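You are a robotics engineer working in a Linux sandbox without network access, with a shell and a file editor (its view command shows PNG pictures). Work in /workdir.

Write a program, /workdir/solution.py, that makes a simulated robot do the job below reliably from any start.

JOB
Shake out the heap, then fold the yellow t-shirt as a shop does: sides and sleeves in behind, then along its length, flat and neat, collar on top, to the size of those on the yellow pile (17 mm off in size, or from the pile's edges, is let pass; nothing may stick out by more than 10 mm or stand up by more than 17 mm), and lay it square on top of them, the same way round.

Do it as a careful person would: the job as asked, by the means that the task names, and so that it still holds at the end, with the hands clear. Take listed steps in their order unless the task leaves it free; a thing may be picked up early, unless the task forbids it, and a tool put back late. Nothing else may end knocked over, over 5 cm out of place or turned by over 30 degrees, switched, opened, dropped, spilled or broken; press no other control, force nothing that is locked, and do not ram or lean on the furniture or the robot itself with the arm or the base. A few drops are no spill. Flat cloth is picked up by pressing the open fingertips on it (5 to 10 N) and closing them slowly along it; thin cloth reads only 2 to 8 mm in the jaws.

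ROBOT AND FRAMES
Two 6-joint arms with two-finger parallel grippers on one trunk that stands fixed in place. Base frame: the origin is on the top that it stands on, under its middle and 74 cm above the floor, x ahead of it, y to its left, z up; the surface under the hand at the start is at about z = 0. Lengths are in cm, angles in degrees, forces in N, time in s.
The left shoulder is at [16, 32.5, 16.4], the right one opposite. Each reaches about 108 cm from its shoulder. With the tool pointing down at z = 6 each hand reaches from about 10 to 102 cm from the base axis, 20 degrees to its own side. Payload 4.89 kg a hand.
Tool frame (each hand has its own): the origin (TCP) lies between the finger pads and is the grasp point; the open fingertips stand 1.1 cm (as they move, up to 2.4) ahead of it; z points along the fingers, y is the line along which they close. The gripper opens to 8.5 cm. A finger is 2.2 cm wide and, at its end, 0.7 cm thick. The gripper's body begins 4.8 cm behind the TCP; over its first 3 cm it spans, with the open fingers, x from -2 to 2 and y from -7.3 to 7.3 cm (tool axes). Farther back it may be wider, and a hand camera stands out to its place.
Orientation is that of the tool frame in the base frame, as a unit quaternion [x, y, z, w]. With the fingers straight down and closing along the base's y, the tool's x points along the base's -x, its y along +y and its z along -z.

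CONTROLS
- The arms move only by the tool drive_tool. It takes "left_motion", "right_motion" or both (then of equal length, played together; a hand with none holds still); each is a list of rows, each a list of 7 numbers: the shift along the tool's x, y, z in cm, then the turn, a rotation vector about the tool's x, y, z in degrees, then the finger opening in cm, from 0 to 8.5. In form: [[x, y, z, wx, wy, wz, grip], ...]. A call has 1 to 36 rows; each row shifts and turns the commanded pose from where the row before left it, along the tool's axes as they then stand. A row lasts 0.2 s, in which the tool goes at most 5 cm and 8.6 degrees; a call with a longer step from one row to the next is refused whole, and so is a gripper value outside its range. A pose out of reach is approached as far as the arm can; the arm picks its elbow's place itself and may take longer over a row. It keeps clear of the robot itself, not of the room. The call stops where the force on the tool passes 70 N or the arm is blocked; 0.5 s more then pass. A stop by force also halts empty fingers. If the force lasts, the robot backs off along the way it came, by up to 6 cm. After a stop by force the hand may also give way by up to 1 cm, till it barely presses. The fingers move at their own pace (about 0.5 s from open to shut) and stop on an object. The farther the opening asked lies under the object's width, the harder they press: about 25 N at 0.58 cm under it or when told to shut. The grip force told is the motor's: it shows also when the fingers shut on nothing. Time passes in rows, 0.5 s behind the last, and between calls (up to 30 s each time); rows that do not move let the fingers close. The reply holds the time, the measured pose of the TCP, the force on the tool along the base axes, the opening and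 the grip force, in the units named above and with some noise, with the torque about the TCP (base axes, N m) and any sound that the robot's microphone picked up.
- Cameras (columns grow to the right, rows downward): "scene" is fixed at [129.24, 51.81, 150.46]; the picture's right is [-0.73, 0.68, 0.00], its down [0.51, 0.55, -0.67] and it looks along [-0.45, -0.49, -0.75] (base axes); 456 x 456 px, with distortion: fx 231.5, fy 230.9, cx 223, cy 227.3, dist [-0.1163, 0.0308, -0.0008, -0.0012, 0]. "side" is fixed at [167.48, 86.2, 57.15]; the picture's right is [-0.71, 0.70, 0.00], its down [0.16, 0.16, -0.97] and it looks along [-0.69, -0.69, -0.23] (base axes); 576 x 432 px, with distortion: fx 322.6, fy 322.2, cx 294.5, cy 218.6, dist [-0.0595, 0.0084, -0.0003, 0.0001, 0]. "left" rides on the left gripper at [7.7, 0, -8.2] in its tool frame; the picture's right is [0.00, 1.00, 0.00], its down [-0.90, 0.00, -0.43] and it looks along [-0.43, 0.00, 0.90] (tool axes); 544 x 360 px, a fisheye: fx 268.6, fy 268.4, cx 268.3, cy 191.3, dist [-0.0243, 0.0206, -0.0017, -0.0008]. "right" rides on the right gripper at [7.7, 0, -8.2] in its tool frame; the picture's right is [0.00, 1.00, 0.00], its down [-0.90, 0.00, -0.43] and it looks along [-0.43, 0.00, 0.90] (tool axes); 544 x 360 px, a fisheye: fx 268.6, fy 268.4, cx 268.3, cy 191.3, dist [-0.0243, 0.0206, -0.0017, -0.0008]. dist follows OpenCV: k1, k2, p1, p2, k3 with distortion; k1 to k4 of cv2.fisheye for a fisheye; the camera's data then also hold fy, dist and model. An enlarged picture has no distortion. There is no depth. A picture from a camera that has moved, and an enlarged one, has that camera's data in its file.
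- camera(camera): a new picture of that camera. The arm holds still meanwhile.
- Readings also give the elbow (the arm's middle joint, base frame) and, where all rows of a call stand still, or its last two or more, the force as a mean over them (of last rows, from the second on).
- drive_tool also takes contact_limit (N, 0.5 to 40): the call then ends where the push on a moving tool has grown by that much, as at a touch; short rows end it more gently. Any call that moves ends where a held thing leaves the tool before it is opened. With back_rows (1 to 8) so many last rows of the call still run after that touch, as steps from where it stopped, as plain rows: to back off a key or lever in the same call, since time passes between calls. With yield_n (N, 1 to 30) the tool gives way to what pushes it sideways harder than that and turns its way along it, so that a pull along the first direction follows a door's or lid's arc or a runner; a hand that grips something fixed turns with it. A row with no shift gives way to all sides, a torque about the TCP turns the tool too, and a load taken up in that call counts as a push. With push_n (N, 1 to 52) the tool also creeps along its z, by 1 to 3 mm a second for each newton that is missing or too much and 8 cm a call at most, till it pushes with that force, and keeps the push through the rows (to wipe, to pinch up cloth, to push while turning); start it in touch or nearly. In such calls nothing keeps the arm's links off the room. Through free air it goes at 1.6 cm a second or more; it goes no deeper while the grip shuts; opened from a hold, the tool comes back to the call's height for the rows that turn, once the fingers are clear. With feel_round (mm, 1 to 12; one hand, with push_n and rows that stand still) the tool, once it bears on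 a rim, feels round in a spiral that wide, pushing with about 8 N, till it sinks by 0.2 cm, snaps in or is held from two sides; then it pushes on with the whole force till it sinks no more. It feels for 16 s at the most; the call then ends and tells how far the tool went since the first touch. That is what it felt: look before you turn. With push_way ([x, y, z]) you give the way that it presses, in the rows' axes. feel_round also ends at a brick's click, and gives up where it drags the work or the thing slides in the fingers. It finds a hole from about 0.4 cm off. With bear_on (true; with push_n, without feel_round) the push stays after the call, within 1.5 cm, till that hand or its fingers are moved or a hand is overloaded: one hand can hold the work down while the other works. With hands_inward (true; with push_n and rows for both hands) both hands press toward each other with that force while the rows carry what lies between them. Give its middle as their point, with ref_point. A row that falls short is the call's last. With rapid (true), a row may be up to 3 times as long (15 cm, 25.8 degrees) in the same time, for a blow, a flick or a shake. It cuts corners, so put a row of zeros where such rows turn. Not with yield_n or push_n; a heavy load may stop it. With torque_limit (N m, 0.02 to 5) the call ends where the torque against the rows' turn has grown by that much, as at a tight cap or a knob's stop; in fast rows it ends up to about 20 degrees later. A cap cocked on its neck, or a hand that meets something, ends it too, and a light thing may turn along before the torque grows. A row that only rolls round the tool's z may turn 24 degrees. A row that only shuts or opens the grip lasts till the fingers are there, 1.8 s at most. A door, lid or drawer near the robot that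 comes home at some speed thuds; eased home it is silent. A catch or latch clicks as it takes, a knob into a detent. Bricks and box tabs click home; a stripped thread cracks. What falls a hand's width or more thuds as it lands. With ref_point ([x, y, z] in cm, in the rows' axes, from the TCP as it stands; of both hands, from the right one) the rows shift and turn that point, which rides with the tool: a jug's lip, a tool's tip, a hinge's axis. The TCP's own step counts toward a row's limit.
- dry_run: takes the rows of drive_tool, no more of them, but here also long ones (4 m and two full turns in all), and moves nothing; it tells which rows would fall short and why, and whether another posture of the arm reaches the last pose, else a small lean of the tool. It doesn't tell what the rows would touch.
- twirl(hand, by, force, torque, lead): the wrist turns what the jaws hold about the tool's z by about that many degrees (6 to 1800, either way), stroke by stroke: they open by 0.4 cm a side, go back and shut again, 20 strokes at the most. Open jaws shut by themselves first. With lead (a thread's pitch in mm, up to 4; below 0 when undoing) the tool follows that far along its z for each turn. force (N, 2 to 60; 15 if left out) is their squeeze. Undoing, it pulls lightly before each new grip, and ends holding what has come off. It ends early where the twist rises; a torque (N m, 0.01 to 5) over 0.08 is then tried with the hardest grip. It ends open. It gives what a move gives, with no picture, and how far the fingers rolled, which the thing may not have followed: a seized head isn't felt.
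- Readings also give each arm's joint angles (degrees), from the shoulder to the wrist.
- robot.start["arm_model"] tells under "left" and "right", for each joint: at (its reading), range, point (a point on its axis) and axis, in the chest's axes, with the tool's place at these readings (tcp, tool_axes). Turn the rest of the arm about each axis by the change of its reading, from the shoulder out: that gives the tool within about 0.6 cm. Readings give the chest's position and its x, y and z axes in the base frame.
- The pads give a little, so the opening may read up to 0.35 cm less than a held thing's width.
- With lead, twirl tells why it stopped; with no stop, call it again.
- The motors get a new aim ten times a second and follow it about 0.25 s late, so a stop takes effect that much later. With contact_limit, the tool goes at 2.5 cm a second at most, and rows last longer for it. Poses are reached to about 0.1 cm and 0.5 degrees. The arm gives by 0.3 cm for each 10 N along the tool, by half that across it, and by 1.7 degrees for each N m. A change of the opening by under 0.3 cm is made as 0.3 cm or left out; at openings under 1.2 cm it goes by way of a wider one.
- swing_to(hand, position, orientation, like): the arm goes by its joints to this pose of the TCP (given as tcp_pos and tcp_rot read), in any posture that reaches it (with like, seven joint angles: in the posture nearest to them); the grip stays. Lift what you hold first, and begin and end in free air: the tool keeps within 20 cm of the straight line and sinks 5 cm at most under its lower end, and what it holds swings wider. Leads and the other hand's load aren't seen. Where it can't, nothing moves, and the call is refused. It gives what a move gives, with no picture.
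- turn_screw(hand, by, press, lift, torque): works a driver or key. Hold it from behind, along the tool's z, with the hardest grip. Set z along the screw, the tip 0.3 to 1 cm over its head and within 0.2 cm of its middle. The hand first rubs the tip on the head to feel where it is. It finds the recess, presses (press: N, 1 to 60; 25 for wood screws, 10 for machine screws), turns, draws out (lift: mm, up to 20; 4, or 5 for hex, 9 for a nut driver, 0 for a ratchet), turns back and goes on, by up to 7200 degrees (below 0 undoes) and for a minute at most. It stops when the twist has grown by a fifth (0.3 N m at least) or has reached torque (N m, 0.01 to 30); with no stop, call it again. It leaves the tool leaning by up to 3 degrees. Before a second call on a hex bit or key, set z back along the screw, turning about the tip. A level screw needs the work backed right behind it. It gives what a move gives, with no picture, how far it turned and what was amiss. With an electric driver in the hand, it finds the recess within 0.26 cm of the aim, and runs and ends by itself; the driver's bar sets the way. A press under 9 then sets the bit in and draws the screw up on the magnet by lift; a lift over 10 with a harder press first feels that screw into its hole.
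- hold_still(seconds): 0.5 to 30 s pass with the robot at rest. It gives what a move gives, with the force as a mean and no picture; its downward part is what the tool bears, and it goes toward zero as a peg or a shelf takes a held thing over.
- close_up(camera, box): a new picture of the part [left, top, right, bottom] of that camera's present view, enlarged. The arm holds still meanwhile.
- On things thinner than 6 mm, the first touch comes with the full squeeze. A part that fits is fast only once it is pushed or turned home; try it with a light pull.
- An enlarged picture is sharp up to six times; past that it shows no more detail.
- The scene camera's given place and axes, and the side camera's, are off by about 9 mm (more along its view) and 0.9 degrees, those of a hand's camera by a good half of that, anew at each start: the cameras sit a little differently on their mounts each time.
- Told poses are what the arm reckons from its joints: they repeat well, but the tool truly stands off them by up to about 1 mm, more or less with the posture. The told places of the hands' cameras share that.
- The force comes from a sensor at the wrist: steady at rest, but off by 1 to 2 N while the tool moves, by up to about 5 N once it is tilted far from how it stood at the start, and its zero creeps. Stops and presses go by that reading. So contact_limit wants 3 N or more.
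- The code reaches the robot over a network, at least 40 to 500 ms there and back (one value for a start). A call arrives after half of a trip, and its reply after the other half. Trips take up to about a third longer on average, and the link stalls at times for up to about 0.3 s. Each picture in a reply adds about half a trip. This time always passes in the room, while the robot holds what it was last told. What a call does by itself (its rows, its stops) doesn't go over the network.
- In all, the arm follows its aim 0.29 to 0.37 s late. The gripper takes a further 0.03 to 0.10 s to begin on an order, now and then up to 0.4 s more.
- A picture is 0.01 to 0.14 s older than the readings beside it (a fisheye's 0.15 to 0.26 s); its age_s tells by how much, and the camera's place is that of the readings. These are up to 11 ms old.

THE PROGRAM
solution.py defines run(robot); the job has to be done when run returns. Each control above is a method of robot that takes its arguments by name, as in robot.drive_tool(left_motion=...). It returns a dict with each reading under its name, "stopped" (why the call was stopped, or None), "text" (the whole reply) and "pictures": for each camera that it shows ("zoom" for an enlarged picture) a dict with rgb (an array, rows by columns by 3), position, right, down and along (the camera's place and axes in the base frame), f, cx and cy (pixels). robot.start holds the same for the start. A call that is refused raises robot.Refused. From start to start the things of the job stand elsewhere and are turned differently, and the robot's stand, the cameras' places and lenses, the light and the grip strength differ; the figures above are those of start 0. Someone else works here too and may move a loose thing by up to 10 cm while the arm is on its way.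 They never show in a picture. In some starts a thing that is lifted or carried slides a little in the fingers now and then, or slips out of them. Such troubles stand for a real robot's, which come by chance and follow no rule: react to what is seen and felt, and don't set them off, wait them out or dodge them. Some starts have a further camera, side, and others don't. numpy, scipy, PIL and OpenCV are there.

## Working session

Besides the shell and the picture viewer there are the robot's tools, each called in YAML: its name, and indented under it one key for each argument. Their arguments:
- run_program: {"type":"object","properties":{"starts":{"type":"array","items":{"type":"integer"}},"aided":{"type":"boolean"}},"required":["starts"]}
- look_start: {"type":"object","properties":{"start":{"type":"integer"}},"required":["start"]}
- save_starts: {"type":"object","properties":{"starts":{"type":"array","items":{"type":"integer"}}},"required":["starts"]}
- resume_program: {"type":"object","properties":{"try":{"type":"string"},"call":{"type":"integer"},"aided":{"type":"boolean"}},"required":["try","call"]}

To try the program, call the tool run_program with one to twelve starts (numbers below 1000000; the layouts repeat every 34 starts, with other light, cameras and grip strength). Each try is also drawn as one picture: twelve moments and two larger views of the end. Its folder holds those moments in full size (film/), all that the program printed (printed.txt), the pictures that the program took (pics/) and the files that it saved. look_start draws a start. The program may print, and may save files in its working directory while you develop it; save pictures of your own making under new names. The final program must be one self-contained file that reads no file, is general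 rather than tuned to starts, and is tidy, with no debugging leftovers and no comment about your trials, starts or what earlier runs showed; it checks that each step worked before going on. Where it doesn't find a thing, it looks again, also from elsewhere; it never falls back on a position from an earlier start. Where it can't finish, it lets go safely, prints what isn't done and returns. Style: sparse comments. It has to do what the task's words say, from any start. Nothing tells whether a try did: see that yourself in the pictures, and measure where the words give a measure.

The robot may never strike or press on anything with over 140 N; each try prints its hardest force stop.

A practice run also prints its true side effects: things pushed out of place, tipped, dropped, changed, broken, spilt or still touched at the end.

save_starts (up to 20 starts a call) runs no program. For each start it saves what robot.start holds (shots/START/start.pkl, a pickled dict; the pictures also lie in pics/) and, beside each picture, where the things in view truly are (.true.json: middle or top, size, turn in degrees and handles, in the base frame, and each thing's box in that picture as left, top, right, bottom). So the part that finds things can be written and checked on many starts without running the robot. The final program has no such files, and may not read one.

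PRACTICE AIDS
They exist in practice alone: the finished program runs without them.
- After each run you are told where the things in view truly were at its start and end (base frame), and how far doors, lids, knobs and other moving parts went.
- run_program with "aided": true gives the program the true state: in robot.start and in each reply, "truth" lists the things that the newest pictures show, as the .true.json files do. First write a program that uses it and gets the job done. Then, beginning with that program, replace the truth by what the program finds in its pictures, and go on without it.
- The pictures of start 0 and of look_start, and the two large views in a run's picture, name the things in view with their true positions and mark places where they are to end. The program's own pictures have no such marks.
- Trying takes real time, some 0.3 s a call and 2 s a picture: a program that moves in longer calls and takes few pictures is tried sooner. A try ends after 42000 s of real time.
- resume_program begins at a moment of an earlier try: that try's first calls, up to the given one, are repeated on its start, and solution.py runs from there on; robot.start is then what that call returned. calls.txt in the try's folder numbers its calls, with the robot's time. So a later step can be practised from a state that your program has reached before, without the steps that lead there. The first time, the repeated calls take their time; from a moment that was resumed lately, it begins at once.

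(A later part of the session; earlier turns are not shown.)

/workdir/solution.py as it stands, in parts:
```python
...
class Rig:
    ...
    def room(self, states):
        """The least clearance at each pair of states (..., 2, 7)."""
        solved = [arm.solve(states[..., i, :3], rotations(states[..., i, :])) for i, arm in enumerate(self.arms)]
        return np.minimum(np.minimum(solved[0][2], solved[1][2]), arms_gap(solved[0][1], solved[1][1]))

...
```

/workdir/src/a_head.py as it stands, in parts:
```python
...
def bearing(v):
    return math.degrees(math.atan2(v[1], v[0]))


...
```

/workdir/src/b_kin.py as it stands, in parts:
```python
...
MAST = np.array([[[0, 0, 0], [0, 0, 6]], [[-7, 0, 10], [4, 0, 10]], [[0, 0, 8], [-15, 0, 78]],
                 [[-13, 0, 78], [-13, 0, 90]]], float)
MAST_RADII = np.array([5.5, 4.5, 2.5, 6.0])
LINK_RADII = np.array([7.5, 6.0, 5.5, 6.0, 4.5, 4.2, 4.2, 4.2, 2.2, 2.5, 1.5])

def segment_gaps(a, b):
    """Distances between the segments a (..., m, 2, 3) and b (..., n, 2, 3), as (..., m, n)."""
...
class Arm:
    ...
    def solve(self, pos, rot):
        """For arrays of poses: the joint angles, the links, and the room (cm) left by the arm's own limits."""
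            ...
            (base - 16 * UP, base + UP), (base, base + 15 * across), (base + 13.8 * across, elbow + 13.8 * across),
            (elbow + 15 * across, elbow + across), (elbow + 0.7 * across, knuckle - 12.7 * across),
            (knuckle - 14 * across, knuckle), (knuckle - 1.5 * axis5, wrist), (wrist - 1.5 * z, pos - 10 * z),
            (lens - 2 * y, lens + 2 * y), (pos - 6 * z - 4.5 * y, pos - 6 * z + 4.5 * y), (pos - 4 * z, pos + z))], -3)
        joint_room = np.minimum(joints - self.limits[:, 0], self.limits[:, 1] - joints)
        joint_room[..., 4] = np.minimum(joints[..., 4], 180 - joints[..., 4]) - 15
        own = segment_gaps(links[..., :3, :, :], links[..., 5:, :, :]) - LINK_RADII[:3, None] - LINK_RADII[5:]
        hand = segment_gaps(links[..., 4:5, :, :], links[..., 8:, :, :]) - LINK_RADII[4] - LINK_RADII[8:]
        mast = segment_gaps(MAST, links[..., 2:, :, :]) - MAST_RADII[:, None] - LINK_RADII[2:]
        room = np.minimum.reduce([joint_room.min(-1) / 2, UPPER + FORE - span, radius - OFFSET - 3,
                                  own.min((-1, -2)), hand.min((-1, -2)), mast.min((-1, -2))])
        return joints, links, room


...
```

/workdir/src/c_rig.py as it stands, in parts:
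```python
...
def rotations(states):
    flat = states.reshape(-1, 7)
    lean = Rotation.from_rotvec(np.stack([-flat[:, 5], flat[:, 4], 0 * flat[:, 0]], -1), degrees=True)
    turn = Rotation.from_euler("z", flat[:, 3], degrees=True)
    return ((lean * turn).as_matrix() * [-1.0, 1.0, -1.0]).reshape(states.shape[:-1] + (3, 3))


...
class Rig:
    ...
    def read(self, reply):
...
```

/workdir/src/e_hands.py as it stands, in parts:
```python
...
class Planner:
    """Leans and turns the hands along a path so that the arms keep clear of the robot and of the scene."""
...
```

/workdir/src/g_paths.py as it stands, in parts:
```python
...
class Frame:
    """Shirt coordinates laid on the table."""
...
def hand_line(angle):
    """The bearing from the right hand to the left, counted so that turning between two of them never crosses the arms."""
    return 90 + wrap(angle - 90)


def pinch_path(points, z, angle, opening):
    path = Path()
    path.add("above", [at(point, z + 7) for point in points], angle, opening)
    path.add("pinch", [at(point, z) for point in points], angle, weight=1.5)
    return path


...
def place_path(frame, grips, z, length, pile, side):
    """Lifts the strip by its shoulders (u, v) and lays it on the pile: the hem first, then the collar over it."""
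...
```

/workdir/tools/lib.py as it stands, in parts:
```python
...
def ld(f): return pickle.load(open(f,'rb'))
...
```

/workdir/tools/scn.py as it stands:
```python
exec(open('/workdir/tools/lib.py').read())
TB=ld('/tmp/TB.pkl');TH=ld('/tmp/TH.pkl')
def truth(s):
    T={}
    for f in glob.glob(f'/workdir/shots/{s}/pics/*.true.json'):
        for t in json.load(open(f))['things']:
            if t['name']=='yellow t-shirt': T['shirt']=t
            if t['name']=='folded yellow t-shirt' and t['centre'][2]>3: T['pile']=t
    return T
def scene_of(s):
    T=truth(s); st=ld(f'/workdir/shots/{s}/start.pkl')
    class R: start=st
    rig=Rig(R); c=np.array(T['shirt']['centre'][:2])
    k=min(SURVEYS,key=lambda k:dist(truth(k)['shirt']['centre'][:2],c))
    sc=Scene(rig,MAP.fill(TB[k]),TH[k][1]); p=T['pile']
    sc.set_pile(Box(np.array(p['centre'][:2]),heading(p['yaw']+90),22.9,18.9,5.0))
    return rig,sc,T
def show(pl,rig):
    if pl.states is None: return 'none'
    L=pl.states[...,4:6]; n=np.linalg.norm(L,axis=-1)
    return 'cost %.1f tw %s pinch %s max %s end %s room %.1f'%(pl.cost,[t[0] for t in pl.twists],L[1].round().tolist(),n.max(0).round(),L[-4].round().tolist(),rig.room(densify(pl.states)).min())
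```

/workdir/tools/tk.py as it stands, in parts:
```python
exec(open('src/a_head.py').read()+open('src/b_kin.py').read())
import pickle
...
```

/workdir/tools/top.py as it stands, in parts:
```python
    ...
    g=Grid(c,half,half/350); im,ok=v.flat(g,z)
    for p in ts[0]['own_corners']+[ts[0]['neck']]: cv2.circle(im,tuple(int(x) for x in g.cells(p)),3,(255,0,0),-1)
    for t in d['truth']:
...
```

```bash
cd /workdir && cat >> tools/scn.py <<'E'
def parts(arm,st):
    rot=rotations(st); j,l,r=arm.solve(st[:3],rot)
    own=segment_gaps(l[:3],l[5:])-LINK_RADII[:3,None]-LINK_RADII[5:]
    hand=segment_gaps(l[4:5],l[8:])-LINK_RADII[4]-LINK_RADII[8:]
    mast=segment_gaps(MAST,l[2:])-MAST_RADII[:,None]-LINK_RADII[2:]
    a=np.unravel_index(own.argmin(),own.shape); m=np.unravel_index(mast.argmin(),mast.shape)
    return 'r%.1f j%s own%d-%d %.1f hand %.1f mast%d-%d %.1f'%(r,j.round().astype(int),a[0],a[1]+5,own.min(),hand.min(),m[0],m[1]+2,mast.min()),l
def explain(rig,pl):
    for st,g in zip(pl.states,pl.stages):
        a,b=parts(rig.arms[0],st[0]),parts(rig.arms[1],st[1]); G=segment_gaps(a[1],b[1])-LINK_RADII[:,None]-LINK_RADII
        print(g,st[0,:6].round().astype(int),a[0],'|',st[1,:6].round().astype(int),b[0],'| gap %.1f'%G.min(),[int(x) for x in np.unravel_index(G.argmin(),G.shape)])
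E
cat > /tmp/t.py <<'E'
exec(open('/workdir/tools/scn.py').read())
for s in (5,22):
    rig,sc,T=scene_of(s); P=Planner(rig,sc); print(T['pile'])
    side=-1
    p=place_path(Frame((20,0),90-90*side),[(2.6,7.7),(2.6,-7.7)],0,42,sc.pile,side); k=p.stages.index('lay')-1
    p.marks,p.stages,p.weights=p.marks[k:],p.stages[k:],p.weights[k:]
    r0=rig.room; rig.room=lambda s:r0(s)+10
    pl=P.fit(p,bound=2000); rig.room=r0; print(show(pl,rig)); explain(rig,pl)
oc=np.array(T['shirt']['own_corners'])[2:,:2]; pts=oc[np.argsort(-oc[:,1])]
pl=P.fit(pinch_path(pts,0,hand_line(bearing(pts[0]-pts[1])),3),(ANY_TWIST,ANY_TWIST)); explain(rig,pl)
E
python3 /tmp/t.py; cat tools/mast.py tools/tdry.py; grep -h -i "short\|clear" runs/00[3-7]*/log.txt runs/00[3-7]*/printed.txt | cut -c1-420 | head
```

```text
{'name': 'folded yellow t-shirt', 'centre': [31.2, 42.3, 3.9], 'size': [18.9, 22.9, 2.1], 'yaw': 55.0, 'tilt': 0, 'foot_top_z': [2.9, 5.0], 'box': [168, -8, 339, 151]}
cost 122.5 tw [0, 0] pinch [[12.0, -9.0], [-2.0, -29.0]] max [41. 68.] end [[27.0, -13.0], [52.0, -12.0]] room 2.6
lift [  32   51   49 -125   12   -9] r7.9 j[ -35  -22   85   57  104 -159] own2-6 28.2 hand 12.0 mast2-3 14.8 | [ 23  38  49  55  -5 -33] r6.5 j[ 66  29  46 107  82  14] own2-6 28.1 hand 14.5 mast2-3 11.5 | gap 7.1 [2, 8]
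lay [  32   51   46 -125   12   -9] r7.9 j[ -35  -24   91   61  104 -159] own2-6 28.2 hand 12.1 mast2-3 13.7 | [ 23  38  46  55  -2 -29] r6.1 j[ 66  31  45 103  80  13] own2-6 28.0 hand 14.7 mast2-3 10.7 | gap 7.3 [6, 7]
lay [  36   48   43 -125   11   -2] r9.4 j[ -32  -20   93   64   97 -156] own2-6 28.1 hand 13.4 mast2-3 15.8 | [ 27  35  43  55  -3 -22] r6.4 j[63 31 46 98 83  9] own2-6 28.0 hand 13.9 mast2-3 11.1 | gap 8.2 [6, 7]
lay [  41   45   37 -125   10    5] r11.1 j[ -28  -16   98   71   90 -153] own2-6 27.8 hand 14.7 mast2-3 18.2 | [ 32  32  37  55   0 -18] r8.9 j[ 58  30  54 100  81   4] own2-6 28.0 hand 13.9 mast2-3 12.7 | gap 9.8 [6, 7]
lay [  46   42   29 -125   10    5] r14.8 j[ -20   -9  105   85   88 -145] own2-6 26.7 hand 14.9 mast1-2 20.5 | [ 37  29  29  55   2 -14] r11.8 j[ 53  31  62 103  80  -1] own2-6 28.0 hand 13.7 mast2-3 14.1 | gap 9.1 [6, 7]
lay [  42   45   26 -125   10    5] r11.8 j[ -26  -15  113   87   90 -151] own2-6 25.1 hand 14.7 mast2-3 18.8 | [ 33  31  26  55   9 -13] r10.3 j[55 35 58 99 75  1] own2-6 28.0 hand 14.6 mast2-3 12.7 | gap 7.5 [6, 7]
lay [  36   48   22 -125   10    5] r7.1 j[ -36  -21  123   91   91 -161] own1-10 21.1 hand 14.5 mast2-3 16.0 | [ 28  35  22  55  20 -14] r9.9 j[57 40 57 98 65  2] own2-6 28.0 hand 16.2 mast2-3 11.5 | gap 7.4 [2, 8]
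lay [  32   51   16 -125   19   -7] r9.7 j[ -32  -18  133  102  106 -156] own0-9 17.6 hand 11.6 mast2-3 17.2 | [ 24  38  15  55  39 -15] r8.4 j[57 50 53 92 50 -2] own2-6 28.0 hand 17.9 mast2-3 11.3 | gap 5.3 [1, 8]
lay [  30   53    9 -125   27  -13] r9.8 j[ -31   -9  140  113  115 -152] own2-6 14.3 hand 9.8 mast1-2 22.2 | [ 22  40   8  55  52 -12] r5.6 j[ 57  62  43  80  41 -10] own2-6 28.0 hand 18.8 mast2-2 10.2 | gap 3.6 [1, 8]
open [  30   53    9 -125   34  -12] r9.5 j[ -30   -3  135  106  117 -149] own2-6 16.6 hand 9.5 mast1-2 22.0 | [ 22  40   8  55  52 -12] r5.6 j[ 57  62  43  79  41 -10] own2-6 28.0 hand 18.8 mast2-2 10.2 | gap 3.9 [1, 8]
wipe [  27   55    9 -125   39  -15] r8.5 j[ -32   -4  138  106  122 -149] own0-10 15.4 hand 8.5 mast1-2 22.4 | [ 19  43   8  55  59 -11] r3.2 j[ 58  68  32  68  36 -13] own2-6 28.1 hand 19.2 mast2-2 8.8 | gap 3.0 [1, 8]
rise [  26   55   14 -125   30  -27] r7.3 j[ -29  -18  142  109  128 -149] own2-6 13.1 hand 7.3 mast2-3 16.9 | [ 18  43  13  55  65 -21] r5.5 j[ 57  62  42  72  26 -18] own2-6 28.1 hand 20.1 mast2-2 9.9 | gap 2.6 [0, 10]
{'name': 'folded yellow t-shirt', 'centre': [35.5, 41.9, 3.9], 'size': [18.9, 22.9, 2.1], 'yaw': 49.0, 'tilt': 0, 'foot_top_z': [2.9, 5.0], 'box': [47, -39, 237, 178]}
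cost 27.7 tw [0, 180] pinch [[18.0, -2.0], [-5.0, -36.0]] max [34. 68.] end [[18.0, -2.0], [12.0, -17.0]] room 3.4
lift [  37   51   49 -131   18   -2] r7.2 j[ -31  -11   75   50  101 -161] own2-6 28.4 hand 12.2 mast2-3 22.1 | [ 27  38  49 229  -5 -36] r6.2 j[  63   30   46  110   78 -163] own2-6 28.1 hand 16.9 mast2-3 11.7 | gap 6.8 [3, 6]
lay [  37   51   46 -131   18   -2] r7.2 j[ -31  -12   81   55  101 -161] own2-6 28.3 hand 12.5 mast2-3 21.0 | [ 27  38  46 229  -5 -36] r6.2 j[  63   28   52  115   78 -163] own2-6 28.2 hand 16.9 mast2-3 12.1 | gap 6.9 [3, 6]
lay [  41   48   43 -131   14    1] r8.7 j[ -27  -11   86   61   96 -158] own2-6 28.2 hand 13.7 mast2-3 21.0 | [ 30  34  42 229  -4 -50] r5.7 j[  56   21   77  144   67 -164] own2-6 28.6 hand 18.8 mast2-3 15.8 | gap 12.2 [2, 9]
lay [  45   44   37 -131   10    4] r10.8 j[ -22   -9   93   73   90 -153] own2-6 28.0 hand 14.7 mast1-2 20.8 | [ 35  30  36 229  -6 -61] r5.6 j[  49   21   95  172   60 -164] own2-6 29.0 hand 19.9 mast2-3 16.9 | gap 13.4 [10, 10]
lay [  50   40   29 -131   10    4] r14.2 j[ -16   -3  100   86   89 -147] own2-6 27.5 hand 14.9 mast1-2 20.0 | [ 40  26  27 229  -6 -68] r5.7 j[  41   28  104  193   50 -164] own2-7 27.4 hand 21.3 mast2-3 18.4 | gap 13.4 [10, 10]
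lay [  46   43   26 -131   10    4] r11.4 j[ -21   -8  108   89   90 -152] own2-6 26.2 hand 14.7 mast1-2 20.6 | [ 36  29  25 229  -3 -64] r6.3 j[  46   30  102  189   53 -162] own2-7 28.1 hand 20.8 mast2-3 16.6 | gap 13.4 [10, 10]
lay [  41   47   22 -131   10    4] r7.3 j[ -30  -13  118   94   91 -160] own2-6 23.6 hand 14.5 mast2-3 20.1 | [ 31  34  21 229  -7 -47] r5.1 j[  57   31   94  169   73 -165] own2-6 29.0 hand 17.9 mast2-3 12.9 | gap 7.9 [2, 9]
lay [  38   51   16 -131   18   -2] r7.2 j[ -31  -10  126  101  101 -161] own2-6 20.7 hand 12.7 mast1-2 22.2 | [ 27  38  16 229   2 -28] r5.5 j[  62   38   77  140   75 -164] own2-6 28.6 hand 17.5 mast2-3 9.6 | gap 6.0 [1, 9]
lay [  35   53    9 -131   18   -2] r4.6 j[ -36   -7  135  115  102 -166] own2-6 16.5 hand 12.6 mast1-2 23.1 | [ 25  41   9 229  12 -17] r5.3 j[  63   49   62  121   72 -164] own2-6 28.2 hand 18.1 mast2-3 7.5 | gap 3.4 [2, 6]
open [  35   53    9 -131   25   -9] r8.8 j[ -30   -2  132  111  110 -157] own2-6 18.0 hand 10.9 mast1-2 21.9 | [ 25  41   9 229  12 -24] r5.5 j[  62   47   70  133   68 -164] own2-6 28.4 hand 18.7 mast2-3 8.4 | gap 5.0 [2, 6]
wipe [  33   55    9 -131   32   -8] r8.2 j[ -33    0  131  107  114 -159] own2-6 18.5 hand 10.2 mast1-2 22.5 | [ 23  43   9 229  23 -27] r5.6 j[  61   50   66  130   57 -164] own2-6 28.4 hand 20.3 mast2-3 8.5 | gap 5.0 [1, 7]
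rise [  32   56   14 -131   32   -8] r7.5 j[ -34   -6  128   98  115 -160] own2-6 20.0 hand 10.1 mast1-2 22.8 | [ 22  44  14 229  23 -27] r6.0 j[  62   48   63  125   57 -163] own2-6 28.3 hand 20.3 mast2-3 8.3 | gap 5.0 [2, 6]
import sys,json,cv2,numpy as np,pickle
sys.path.insert(0,'tools');from cam import *
# resample pictures onto the plane y=0 and x=0
tiles=[]
for i,c in [(15,'scene'),(19,'scene'),(2,'scene'),(21,'scene'),(17,'scene'),(17,'side'),(15,'side'),(19,'side'),(2,'side'),(20,'side')]:
    p=pickle.load(open(f'shots/{i}/start.pkl','rb'))['pictures'][c]
    xs=np.arange(-40,30,0.25);zs=np.arange(120,-5,-0.25)
    X,Z=np.meshgrid(xs,zs)
    uv,ok=proj(p,np.stack([X,0*X,Z],-1))
    t=cv2.remap(p['rgb'],uv[...,0].astype('f4'),uv[...,1].astype('f4'),cv2.INTER_CUBIC)[...,::-1].copy()
    for x in range(-40,30,10): cv2.line(t,((x+40)*4,0),((x+40)*4,500),(0,0,255) if x==0 else (0,255,0),1)
    for z in range(0,120,20): cv2.line(t,(0,(120-z)*4),(20,(120-z)*4),(0,0,255),1)
    cv2.putText(t,f"{i}{c} {np.round(p['position']).astype(int)}",(2,14),0,0.45,(0,255,255),1)
    tiles.append(t)
cv2.imwrite('view/g.png',np.vstack([np.hstack(tiles[:5]),np.hstack(tiles[5:])]))
exec(open('/workdir/tools/lib.py').read())
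s=ld('shots/0/start.pkl')
class R: start=s
rig=Rig(R)
import collections
first=collections.defaultdict(list); okmin=[]
for f in glob.glob('runs/006_*/k*dry.pkl'):
    for rows,t in ld(f):
        room=rig.room(rows)
        m=re.findall(r'\(row (\d+): ([^;]*);',t)
        if not m: okmin.append(room.min()); continue
        k,why=min((int(a),b) for a,b in m)
        first[why].append((room[k-1],room[:k-1].min() if k>1 else 99))
print('ok paths',len(okmin),np.percentile(okmin,[0,1,5,10,25]))
for w,v in first.items():
    v=np.array(v); print(w,len(v),'room at first bad',np.percentile(v[:,0],[0,10,25,50,75,90,97,100]))
{'stopped': None, 'text': "left hand would fall short: row 2 (row 2: the arm would meet the robot's body; short by 50.6 cm and 0.0 degrees; another posture of the arm reaches the last pose)", 'left hand would fall short': "row 2 (row 2: the arm would meet the robot's body; short by 50.6 cm and 0.0 degrees; another posture of the arm reaches the last pose)", 'truth': [{'name': 'yellow t-shirt', 'centre': [44.8, -10.1,
right hand would fall short: row 26, 27, 28, 29, 30 (row 26: the arm would meet the robot's body; short by 1.4 cm and 1.0 degrees; no clear posture reaches the last pose from here)
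left hand would fall short: row 30 (row 30: the arm would meet the robot's body; short by 0.7 cm and 0.0 degrees; no clear posture reaches the last pose from here; it does with the tool turned by [-12.0, 7.0, 4.0] degrees about the base axes)
left hand would fall short: row 17, 18 (row 17: the arm would meet the other arm; short by 1.4 cm and 1.0 degrees; another posture of the arm reaches the last pose)
right hand would fall short: row 17 (row 17: the arm would meet the other arm; short by 1.0 cm and 1.0 degrees; another posture of the 
left hand would fall short: row 24, 25, 26, 27, 28, 29, 30 (row 24: the arm would meet the robot's body; short by 1.5 cm and 2.0 degrees; another posture of the arm reaches the last pose)
left hand would fall short: row 15, 16, 17, 18, 19, 20, 21, 22, 23, 24, 25, 26, 27, 28, 29, 30 (row 15: the arm would meet the robot's body; short by 1.2 cm and 0.0 degrees; another posture of the arm reaches the last pose)
right hand would fall short: row 17, 18, 19, 20, 21, 22, 23, 24, 25, 26, 27, 28, 29, 30 (row 17: the arm would meet the robot's body; short by 2.0 cm and 2.0 degrees; another posture of the arm reaches the last pose)
left hand would fall short: row 15, 16, 21, 22, 26 (row 15: the arm would meet the other arm; short by 0.5 cm and 0.0 degrees; another posture of the arm reaches the last pose)
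right hand would fall short: row 16, 21, 22, 26 (row 16: the arm would meet the other arm; short by 0.8 cm and 1.0 degrees;Traceback (most recent call last):
  File "/tmp/t.py", line 10, in <module>
    pl=P.fit(pinch_path(pts,0,hand_line(bearing(pts[0]-pts[1])),3),(ANY_TWIST,ANY_TWIST)); explain(rig,pl)
                                                                                           ~~~~~~~^^^^^^^^
  File "<string>", line 30, in explain
TypeError: 'NoneType' object is not iterable
```

```bash
cd /workdir && python3 tools/tdry.py; sed -n '/^def run/,$p' runs/006_start0/solution.py; cat > /tmp/t.py <<'E'
exec(open('/workdir/tools/scn.py').read())
rig,sc,T=scene_of(0)
import collections
def comps(st):
    S=[rig.arms[i].solve(st[i,:3],rotations(st[i])) for i in (0,1)]; o={}
    G=segment_gaps(S[0][1],S[1][1])-LINK_RADII[:,None]-LINK_RADII; a=sorted(np.unravel_index(G.argmin(),G.shape)); o['arm %d-%d'%tuple(a)]=G.min()
    for i in (0,1):
        l=S[i][1]
        own=segment_gaps(l[:3],l[5:])-LINK_RADII[:3,None]-LINK_RADII[5:]; a=np.unravel_index(own.argmin(),own.shape); k='own %d-%d'%(a[0],a[1]+5); o[k]=min(o.get(k,99),own.min())
        m=segment_gaps(MAST,l[2:])-MAST_RADII[:,None]-LINK_RADII[2:]; a=np.unravel_index(m.argmin(),m.shape); k='mast %d-%d'%(a[0],a[1]+2); o[k]=min(o.get(k,99),m.min())
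    return o
bad=collections.defaultdict(list); ok=collections.defaultdict(list)
for f in glob.glob('runs/006_*/k*dry.pkl'):
    for rows,t in ld(f):
        m=re.findall(r'\(row (\d+): ([^;]*);',t); k=len(rows)+1
        if m:
            k,why=min((int(a),b) for a,b in m)
            if 'meet' in why:
                c=comps(rows[k-1]); n=min(c,key=c.get); bad[n].append(round(float(c[n]),1))
        r=rig.room(rows[:max(k-1,1)])
        for st in rows[:k-1][r[:k-1]<4]:
            for n,v in comps(st).items(): ok[n].append(round(float(v),1))
for n in sorted(set(bad)|set(ok)):
    if bad[n] or min(ok[n])<3: print(n,'ok',sorted(ok[n])[:5],'bad',len(bad[n]),sorted(bad[n])[-6:])
E
python3 /tmp/t.py
```

```text
ok paths 348 [-8.65 -8.31 -5.96 -2.82  0.78]
the arm would meet the robot's body 195 room at first bad [-7.73 -3.26 -2.49 -1.25 -0.17  1.12  2.99  4.03]
the arm can't take that pose from this posture 34 room at first bad [-6.55 -4.45 -3.99 -3.86 -3.48 -3.3  -3.27 -3.21]
the arm would meet the other arm 126 room at first bad [-6.35 -4.4  -2.89 -1.57 -0.55  0.87  1.73  2.83]
joint 3 at its end (1 is at the shoulder) 6 room at first bad [-7.25 -6.   -3.97 -1.4  -1.03 -1.   -1.   -1.  ]
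joint 6 at its end (1 is at the shoulder) 11 room at first bad [-2.29 -2.22 -2.1  -1.97 -1.1  -0.95 -0.4  -0.16]
def run(robot):
    rig=Rig(robot)
    mirror=lambda s: s*[1,-1,1,-1,1,-1,1]
    views=[pose((48,26),50,0,8.5,(8,0)), pose((42,26),48,-75,8.5,(3,-10)), pose((22,18),48,0,8.5,(45,0)), pose((45,25),45,70,8.5,(3,8))]
    for k,v in enumerate(views):
        print(rig.room(np.array([v,mirror(v)])))
        rig.travel(v,mirror(v)); say(rig,'view%d'%k)
        for h in HANDS:
            rep=robot.camera(camera=h)
            keep(f'{h}{k}',dict(pic=rep['pictures'][h],state=rig.state.copy(),reply={a:b for a,b in rig.reply.items() if a!='pictures'},truth=rep.get('truth')))
    rng=np.random.default_rng(int(abs(robot.start['left_tcp_pos'][1])*100))
    rig.travel(pose((35,22),25,0,8.5),pose((35,-22),25,0,8.5))
    out=[]
    for n in range(60):
        goal=rig.state.copy()
        hands=[[0],[1],[0,1]][n%3]
        for i in hands:
            if len(hands)==1: goal[i,:3]=[rng.uniform(-25,25),rng.uniform(-10,45)*(1-2*i),rng.uniform(3,50)]
            else: goal[i,:3]=[rng.uniform(20,65),rng.uniform(-25,10)*(1-2*i),rng.uniform(3,40)]
            goal[i,3]=rng.uniform(-90,90); goal[i,4:6]=rng.uniform(-25,25,2)
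        rows=np.array([rig.state+(goal-rig.state)*(k+1)/30 for k in range(30)])
        class Fake:
            def drive_tool(self,**kw):
                self.out=robot.dry_run(**kw); return rig.reply
        rig.robot=Fake(); rig.play(rows); res=rig.robot.out['text']; rig.robot=robot
        out.append((rows,res))
    keep('dry',out)
    for r,t in out[:3]: print(t[:300])
arm 1-8 ok [2.8, 3.8, 4.9, 6.1, 7.4] bad 0 []
arm 2-6 ok [-8.6] bad 0 []
arm 2-7 ok [0.7, 0.7, 1.2, 1.9, 2.0] bad 4 [-1.2, 0.2, 1.8, 2.8]
arm 3-7 ok [-6.5, -4.9, -2.7, -1.0, -0.4] bad 8 [-0.7, -0.5, 0.6, 1.7, 2.7, 2.8]
arm 3-8 ok [-8.1, -6.6, 2.8, 3.7, 22.5] bad 1 [1.4]
arm 4-10 ok [-4.6] bad 0 []
arm 4-6 ok [-8.6, -8.5, -8.5, -8.3, -8.3] bad 0 []
arm 4-7 ok [-8.3, -8.2, -8.2, -8.2, -7.9] bad 3 [0.8, 1.6, 1.9]
arm 4-8 ok [-4.0, -3.8, -3.5, -3.0, 1.7] bad 2 [0.7, 1.7]
arm 4-9 ok [-6.3, -5.3, -4.9, -4.3, -1.6] bad 0 []
arm 5-6 ok [-8.0, -1.8, 0.2, 0.2, 0.9] bad 0 []
arm 5-7 ok [-8.3, -8.3, -8.2, -8.2, -8.1] bad 0 []
arm 5-8 ok [-0.5, 0.3, 2.2, 2.6, 2.7] bad 2 [0.9, 1.0]
arm 5-9 ok [-6.3, -6.1, -5.9, -5.8, -5.7] bad 0 []
arm 6-10 ok [-0.2, 2.7, 3.0] bad 0 []
arm 6-6 ok [-7.6, -7.5, -7.4, -2.2] bad 0 []
arm 6-7 ok [-8.4, -8.3, -8.2, -8.0, -7.9] bad 19 [-0.5, -0.5, -0.4, -0.3, -0.0, 0.3]
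arm 6-8 ok [-6.4, -6.1, -6.0, -5.9, -5.7] bad 1 [-3.2]
arm 6-9 ok [-4.2, -3.8, -3.5, -3.2, -2.3] bad 5 [-1.1, -0.6, -0.4, 0.4, 1.5]
arm 7-10 ok [-5.3, -3.4, -3.0, -2.8, -1.5] bad 0 []
arm 7-7 ok [-8.2, -8.1, -7.8, -7.6, -6.8] bad 14 [-0.9, -0.8, -0.8, -0.1, 0.7, 0.9]
arm 7-8 ok [-6.3, -6.1, -5.6, -5.6, -5.1] bad 18 [-2.6, -2.3, -1.9, -1.8, -1.6, -1.2]
arm 7-9 ok [-6.5, -6.3, -6.1, -5.8, -5.6] bad 31 [-0.8, -0.5, -0.4, -0.2, -0.2, -0.1]
arm 8-10 ok [-3.7, -2.9, -2.8, -2.4, -2.2] bad 4 [-3.1, -3.1, -2.9, -1.3]
arm 8-8 ok [-4.1, -2.8, -2.7, -2.6, -1.5] bad 0 []
arm 8-9 ok [-3.2, -2.9, -2.9, -2.8, -2.7] bad 5 [-3.5, -3.2, -3.0, -2.3, -1.0]
arm 9-10 ok [-3.5, -3.1, -1.1, -1.0, -0.7] bad 0 []
arm 9-9 ok [-4.4, -4.2, -4.2, -4.2, -4.1] bad 9 [-3.7, -3.0, -2.5, -2.3, -1.8, -0.8]
mast 1-10 ok [-5.9, -5.0, -4.9, -4.8, -3.3] bad 6 [-5.7, -4.2, -3.8, -2.7, -2.1, -0.7]
mast 1-8 ok [-4.1, -3.9, -3.4, -2.6, -2.0] bad 1 [-4.1]
mast 1-9 ok [-2.8, -1.0, 0.8, 1.0, 1.2] bad 1 [-4.5]
mast 2-10 ok [-0.1] bad 0 []
mast 2-3 ok [-0.6, -0.2, 0.8, 1.0, 1.3] bad 18 [-1.7, -1.4, -0.2, -0.1, 0.3, 2.3]
mast 2-4 ok [1.7, 2.3, 3.3, 3.4, 3.7] bad 0 []
mast 2-5 ok [21.6, 21.7] bad 1 [0.3]
mast 2-6 ok [-0.3, 0.6, 1.6, 2.1, 2.7] bad 1 [-0.6]
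mast 2-7 ok [-1.1, -1.1, -0.8, -0.6, -0.6] bad 12 [-1.7, -1.6, -1.6, -1.5, -1.4, -0.9]
mast 2-8 ok [-3.6, -2.8, -2.6, -2.5, -2.5] bad 26 [-2.2, -2.0, -1.9, -1.8, -1.7, -1.5]
mast 2-9 ok [-1.3, -1.1, -0.9, -0.9, -0.8] bad 33 [-0.4, -0.4, -0.4, -0.3, -0.3, 0.1]
own 0-10 ok [1.8, 2.6, 3.3, 3.9, 5.4] bad 1 [1.1]
own 0-5 ok [2.7, 3.1, 3.2, 3.8, 4.0] bad 1 [2.2]
own 1-10 ok [0.8, 1.0, 1.6, 1.7, 2.0] bad 51 [2.6, 2.7, 3.4, 3.4, 4.0, 4.2]
own 1-8 ok [-1.1, -0.5, -0.4, 0.4, 0.4] bad 27 [1.4, 1.6, 1.8, 1.9, 2.4, 3.1]
own 1-9 ok [2.6, 3.6, 4.0, 4.3, 4.5] bad 15 [3.5, 3.7, 3.7, 3.8, 4.0, 5.0]
own 2-10 ok [0.8, 1.3, 1.8, 4.2, 4.8] bad 1 [0.3]
```

```bash
cd /workdir && ls src && python3 - <<'E'
s=open('src/b_kin.py').read()
s=s.replace('''LINK_RADII = np.array([7.5, 6.0, 5.5,''','''MAST_SLACK = np.array([0.5, 0.5, 1.0, 1.5, 2.0, 2.5, 2.5, 2.5, 2.5])
LINK_RADII = np.array([7.5, 7.5, 5.5,''')
s=s.replace("- MAST_RADII[:, None] - LINK_RADII[2:]","- MAST_RADII[:, None] - LINK_RADII[2:] + MAST_SLACK")
open('src/b_kin.py','w').write(s)
E
cat > /tmp/t.py <<'E'
exec(open('/workdir/tools/scn.py').read())
for s in (0,3,4,5,8,18,22,26,31,33):
    rig,sc,T=scene_of(s)
    P=Planner(rig,sc); oc=np.array(T['shirt']['own_corners'])[2:,:2]; pts=oc[np.argsort(-oc[:,1])]
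    b=P.fit(pinch_path(pts,0,hand_line(bearing(pts[0]-pts[1])),3),(ANY_TWIST,ANY_TWIST))
    print(s,'heap',pts.tolist(),round(b.cost,1),b.twists,None if b.states is None else b.states[1,:,4:6].round().tolist())
    side=-1
    p=place_path(Frame((20,0),90-90*side),[(2.6,7.7),(2.6,-7.7)],0,42,sc.pile,side); k=p.stages.index('lay')-1
    p.marks,p.stages,p.weights=p.marks[k:],p.stages[k:],p.weights[k:]
    print('    pile',sc.pile.centre,round(bearing(sc.pile.way)),side,show(P.fit(p),rig))
explain(rig,b)
E
python3 /tmp/t.py
```

```text
a_head.py
b_kin.py
base0.py
c_rig.py
d_view.py
dev.py
e_hands.py
f_scene.py
g_paths.py
0 heap [[14.1, 27.8], [9.1, 8.0]] 7.9 ((240,), (150,)) [[18.0, -17.0], [0.0, -0.0]]
    pile [33.2 38.7] 129 -1 cost 26.0 tw [0, 180] pinch [[16.0, -12.0], [-10.0, -27.0]] max [43. 36.] end [[28.0, -3.0], [16.0, -12.0]] room 3.3
3 heap [[14.3, 28.0], [9.2, 8.3]] 7.6 ((240,), (120,)) [[21.0, -21.0], [5.0, 1.0]]
    pile [34.2 44.1] 123 -1 cost 25.8 tw [180, 180] pinch [[11.0, 19.0], [12.0, -46.0]] max [43. 47.] end [[17.0, 29.0], [29.0, -17.0]] room 3.6
4 heap [[14.3, 28.0], [9.2, 8.3]] 7.6 ((240,), (120,)) [[21.0, -21.0], [5.0, 1.0]]
    pile [34.4 38.4] 150 -1 cost 37.3 tw [0, 0] pinch [[2.0, 4.0], [-13.0, -22.0]] max [40. 56.] end [[10.0, -12.0], [42.0, -7.0]] room 3.3
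5 heap [[14.3, 28.0], [9.2, 8.3]] 7.6 ((240,), (120,)) [[21.0, -21.0], [5.0, 1.0]]
    pile [31.2 42.3] 145 -1 none
8 heap [[14.3, 28.0], [9.2, 8.3]] inf None None
    pile [39.8 30.9] 169 -1 cost 8.9 tw [0, 0] pinch [[2.0, 10.0], [-8.0, -14.0]] max [25. 32.] end [[-3.0, -15.0], [-24.0, -21.0]] room 5.0
18 heap [[14.3, 28.0], [9.2, 8.3]] 7.6 ((240,), (120,)) [[21.0, -21.0], [5.0, 1.0]]
    pile [41.3 35.6] 152 -1 cost 14.0 tw [0, 0] pinch [[5.0, 9.0], [-12.0, -22.0]] max [14. 32.] end [[-4.0, 2.0], [16.0, -3.0]] room 4.2
22 heap [[14.3, 28.0], [9.2, 8.3]] 7.6 ((240,), (120,)) [[21.0, -21.0], [5.0, 1.0]]
    pile [35.5 41.9] 139 -1 cost 28.0 tw [0, 180] pinch [[8.0, -7.0], [-12.0, -29.0]] max [38. 38.] end [[22.0, -6.0], [12.0, -17.0]] room 3.6
26 heap [[14.3, 28.0], [9.2, 8.3]] 7.6 ((240,), (120,)) [[21.0, -21.0], [5.0, 1.0]]
    pile [41.9 32.4] 160 -1 cost 9.8 tw [0, 0] pinch [[3.0, 9.0], [-12.0, -17.0]] max [21. 29.] end [[-3.0, -9.0], [-16.0, -15.0]] room 4.2
31 heap [[14.1, 27.8], [9.1, 8.0]] 7.9 ((240,), (150,)) [[18.0, -17.0], [0.0, -0.0]]
    pile [34.5 43. ] 132 -1 cost 27.8 tw [0, 180] pinch [[13.0, -15.0], [-9.0, -35.0]] max [43. 40.] end [[28.0, -9.0], [16.0, -26.0]] room 4.5
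33 heap [[14.3, 28.0], [9.2, 8.3]] 7.6 ((240,), (120,)) [[18.0, -18.0], [5.0, 1.0]]
    pile [39.1 31.7] 158 -1 cost 13.6 tw [0, 0] pinch [[4.0, 9.0], [-6.0, -14.0]] max [25. 34.] end [[-6.0, -14.0], [-1.0, -16.0]] room 4.1
above [ 15  27   9 135  21 -21] r5.8 j[ 25 -22 144  94  99 163] own1-9 6.2 hand 14.3 mast1-9 17.5 | [  9   8   9 195   0   0] r4.8 j[  71   11  118  129   90 -125] own2-6 23.5 hand 13.8 mast1-9 2.3 | gap 4.7 [7, 8]
pinch [ 15  27   2 135  18 -18] r5.1 j[ 24 -16 154 115  99 161] own1-6 6.4 hand 14.6 mast1-9 17.4 | [  9   8   2 195   5   1] r3.9 j[  69   19  120  136   86 -127] own2-6 22.7 hand 14.7 mast1-9 1.4 | gap 3.6 [8, 8]
```

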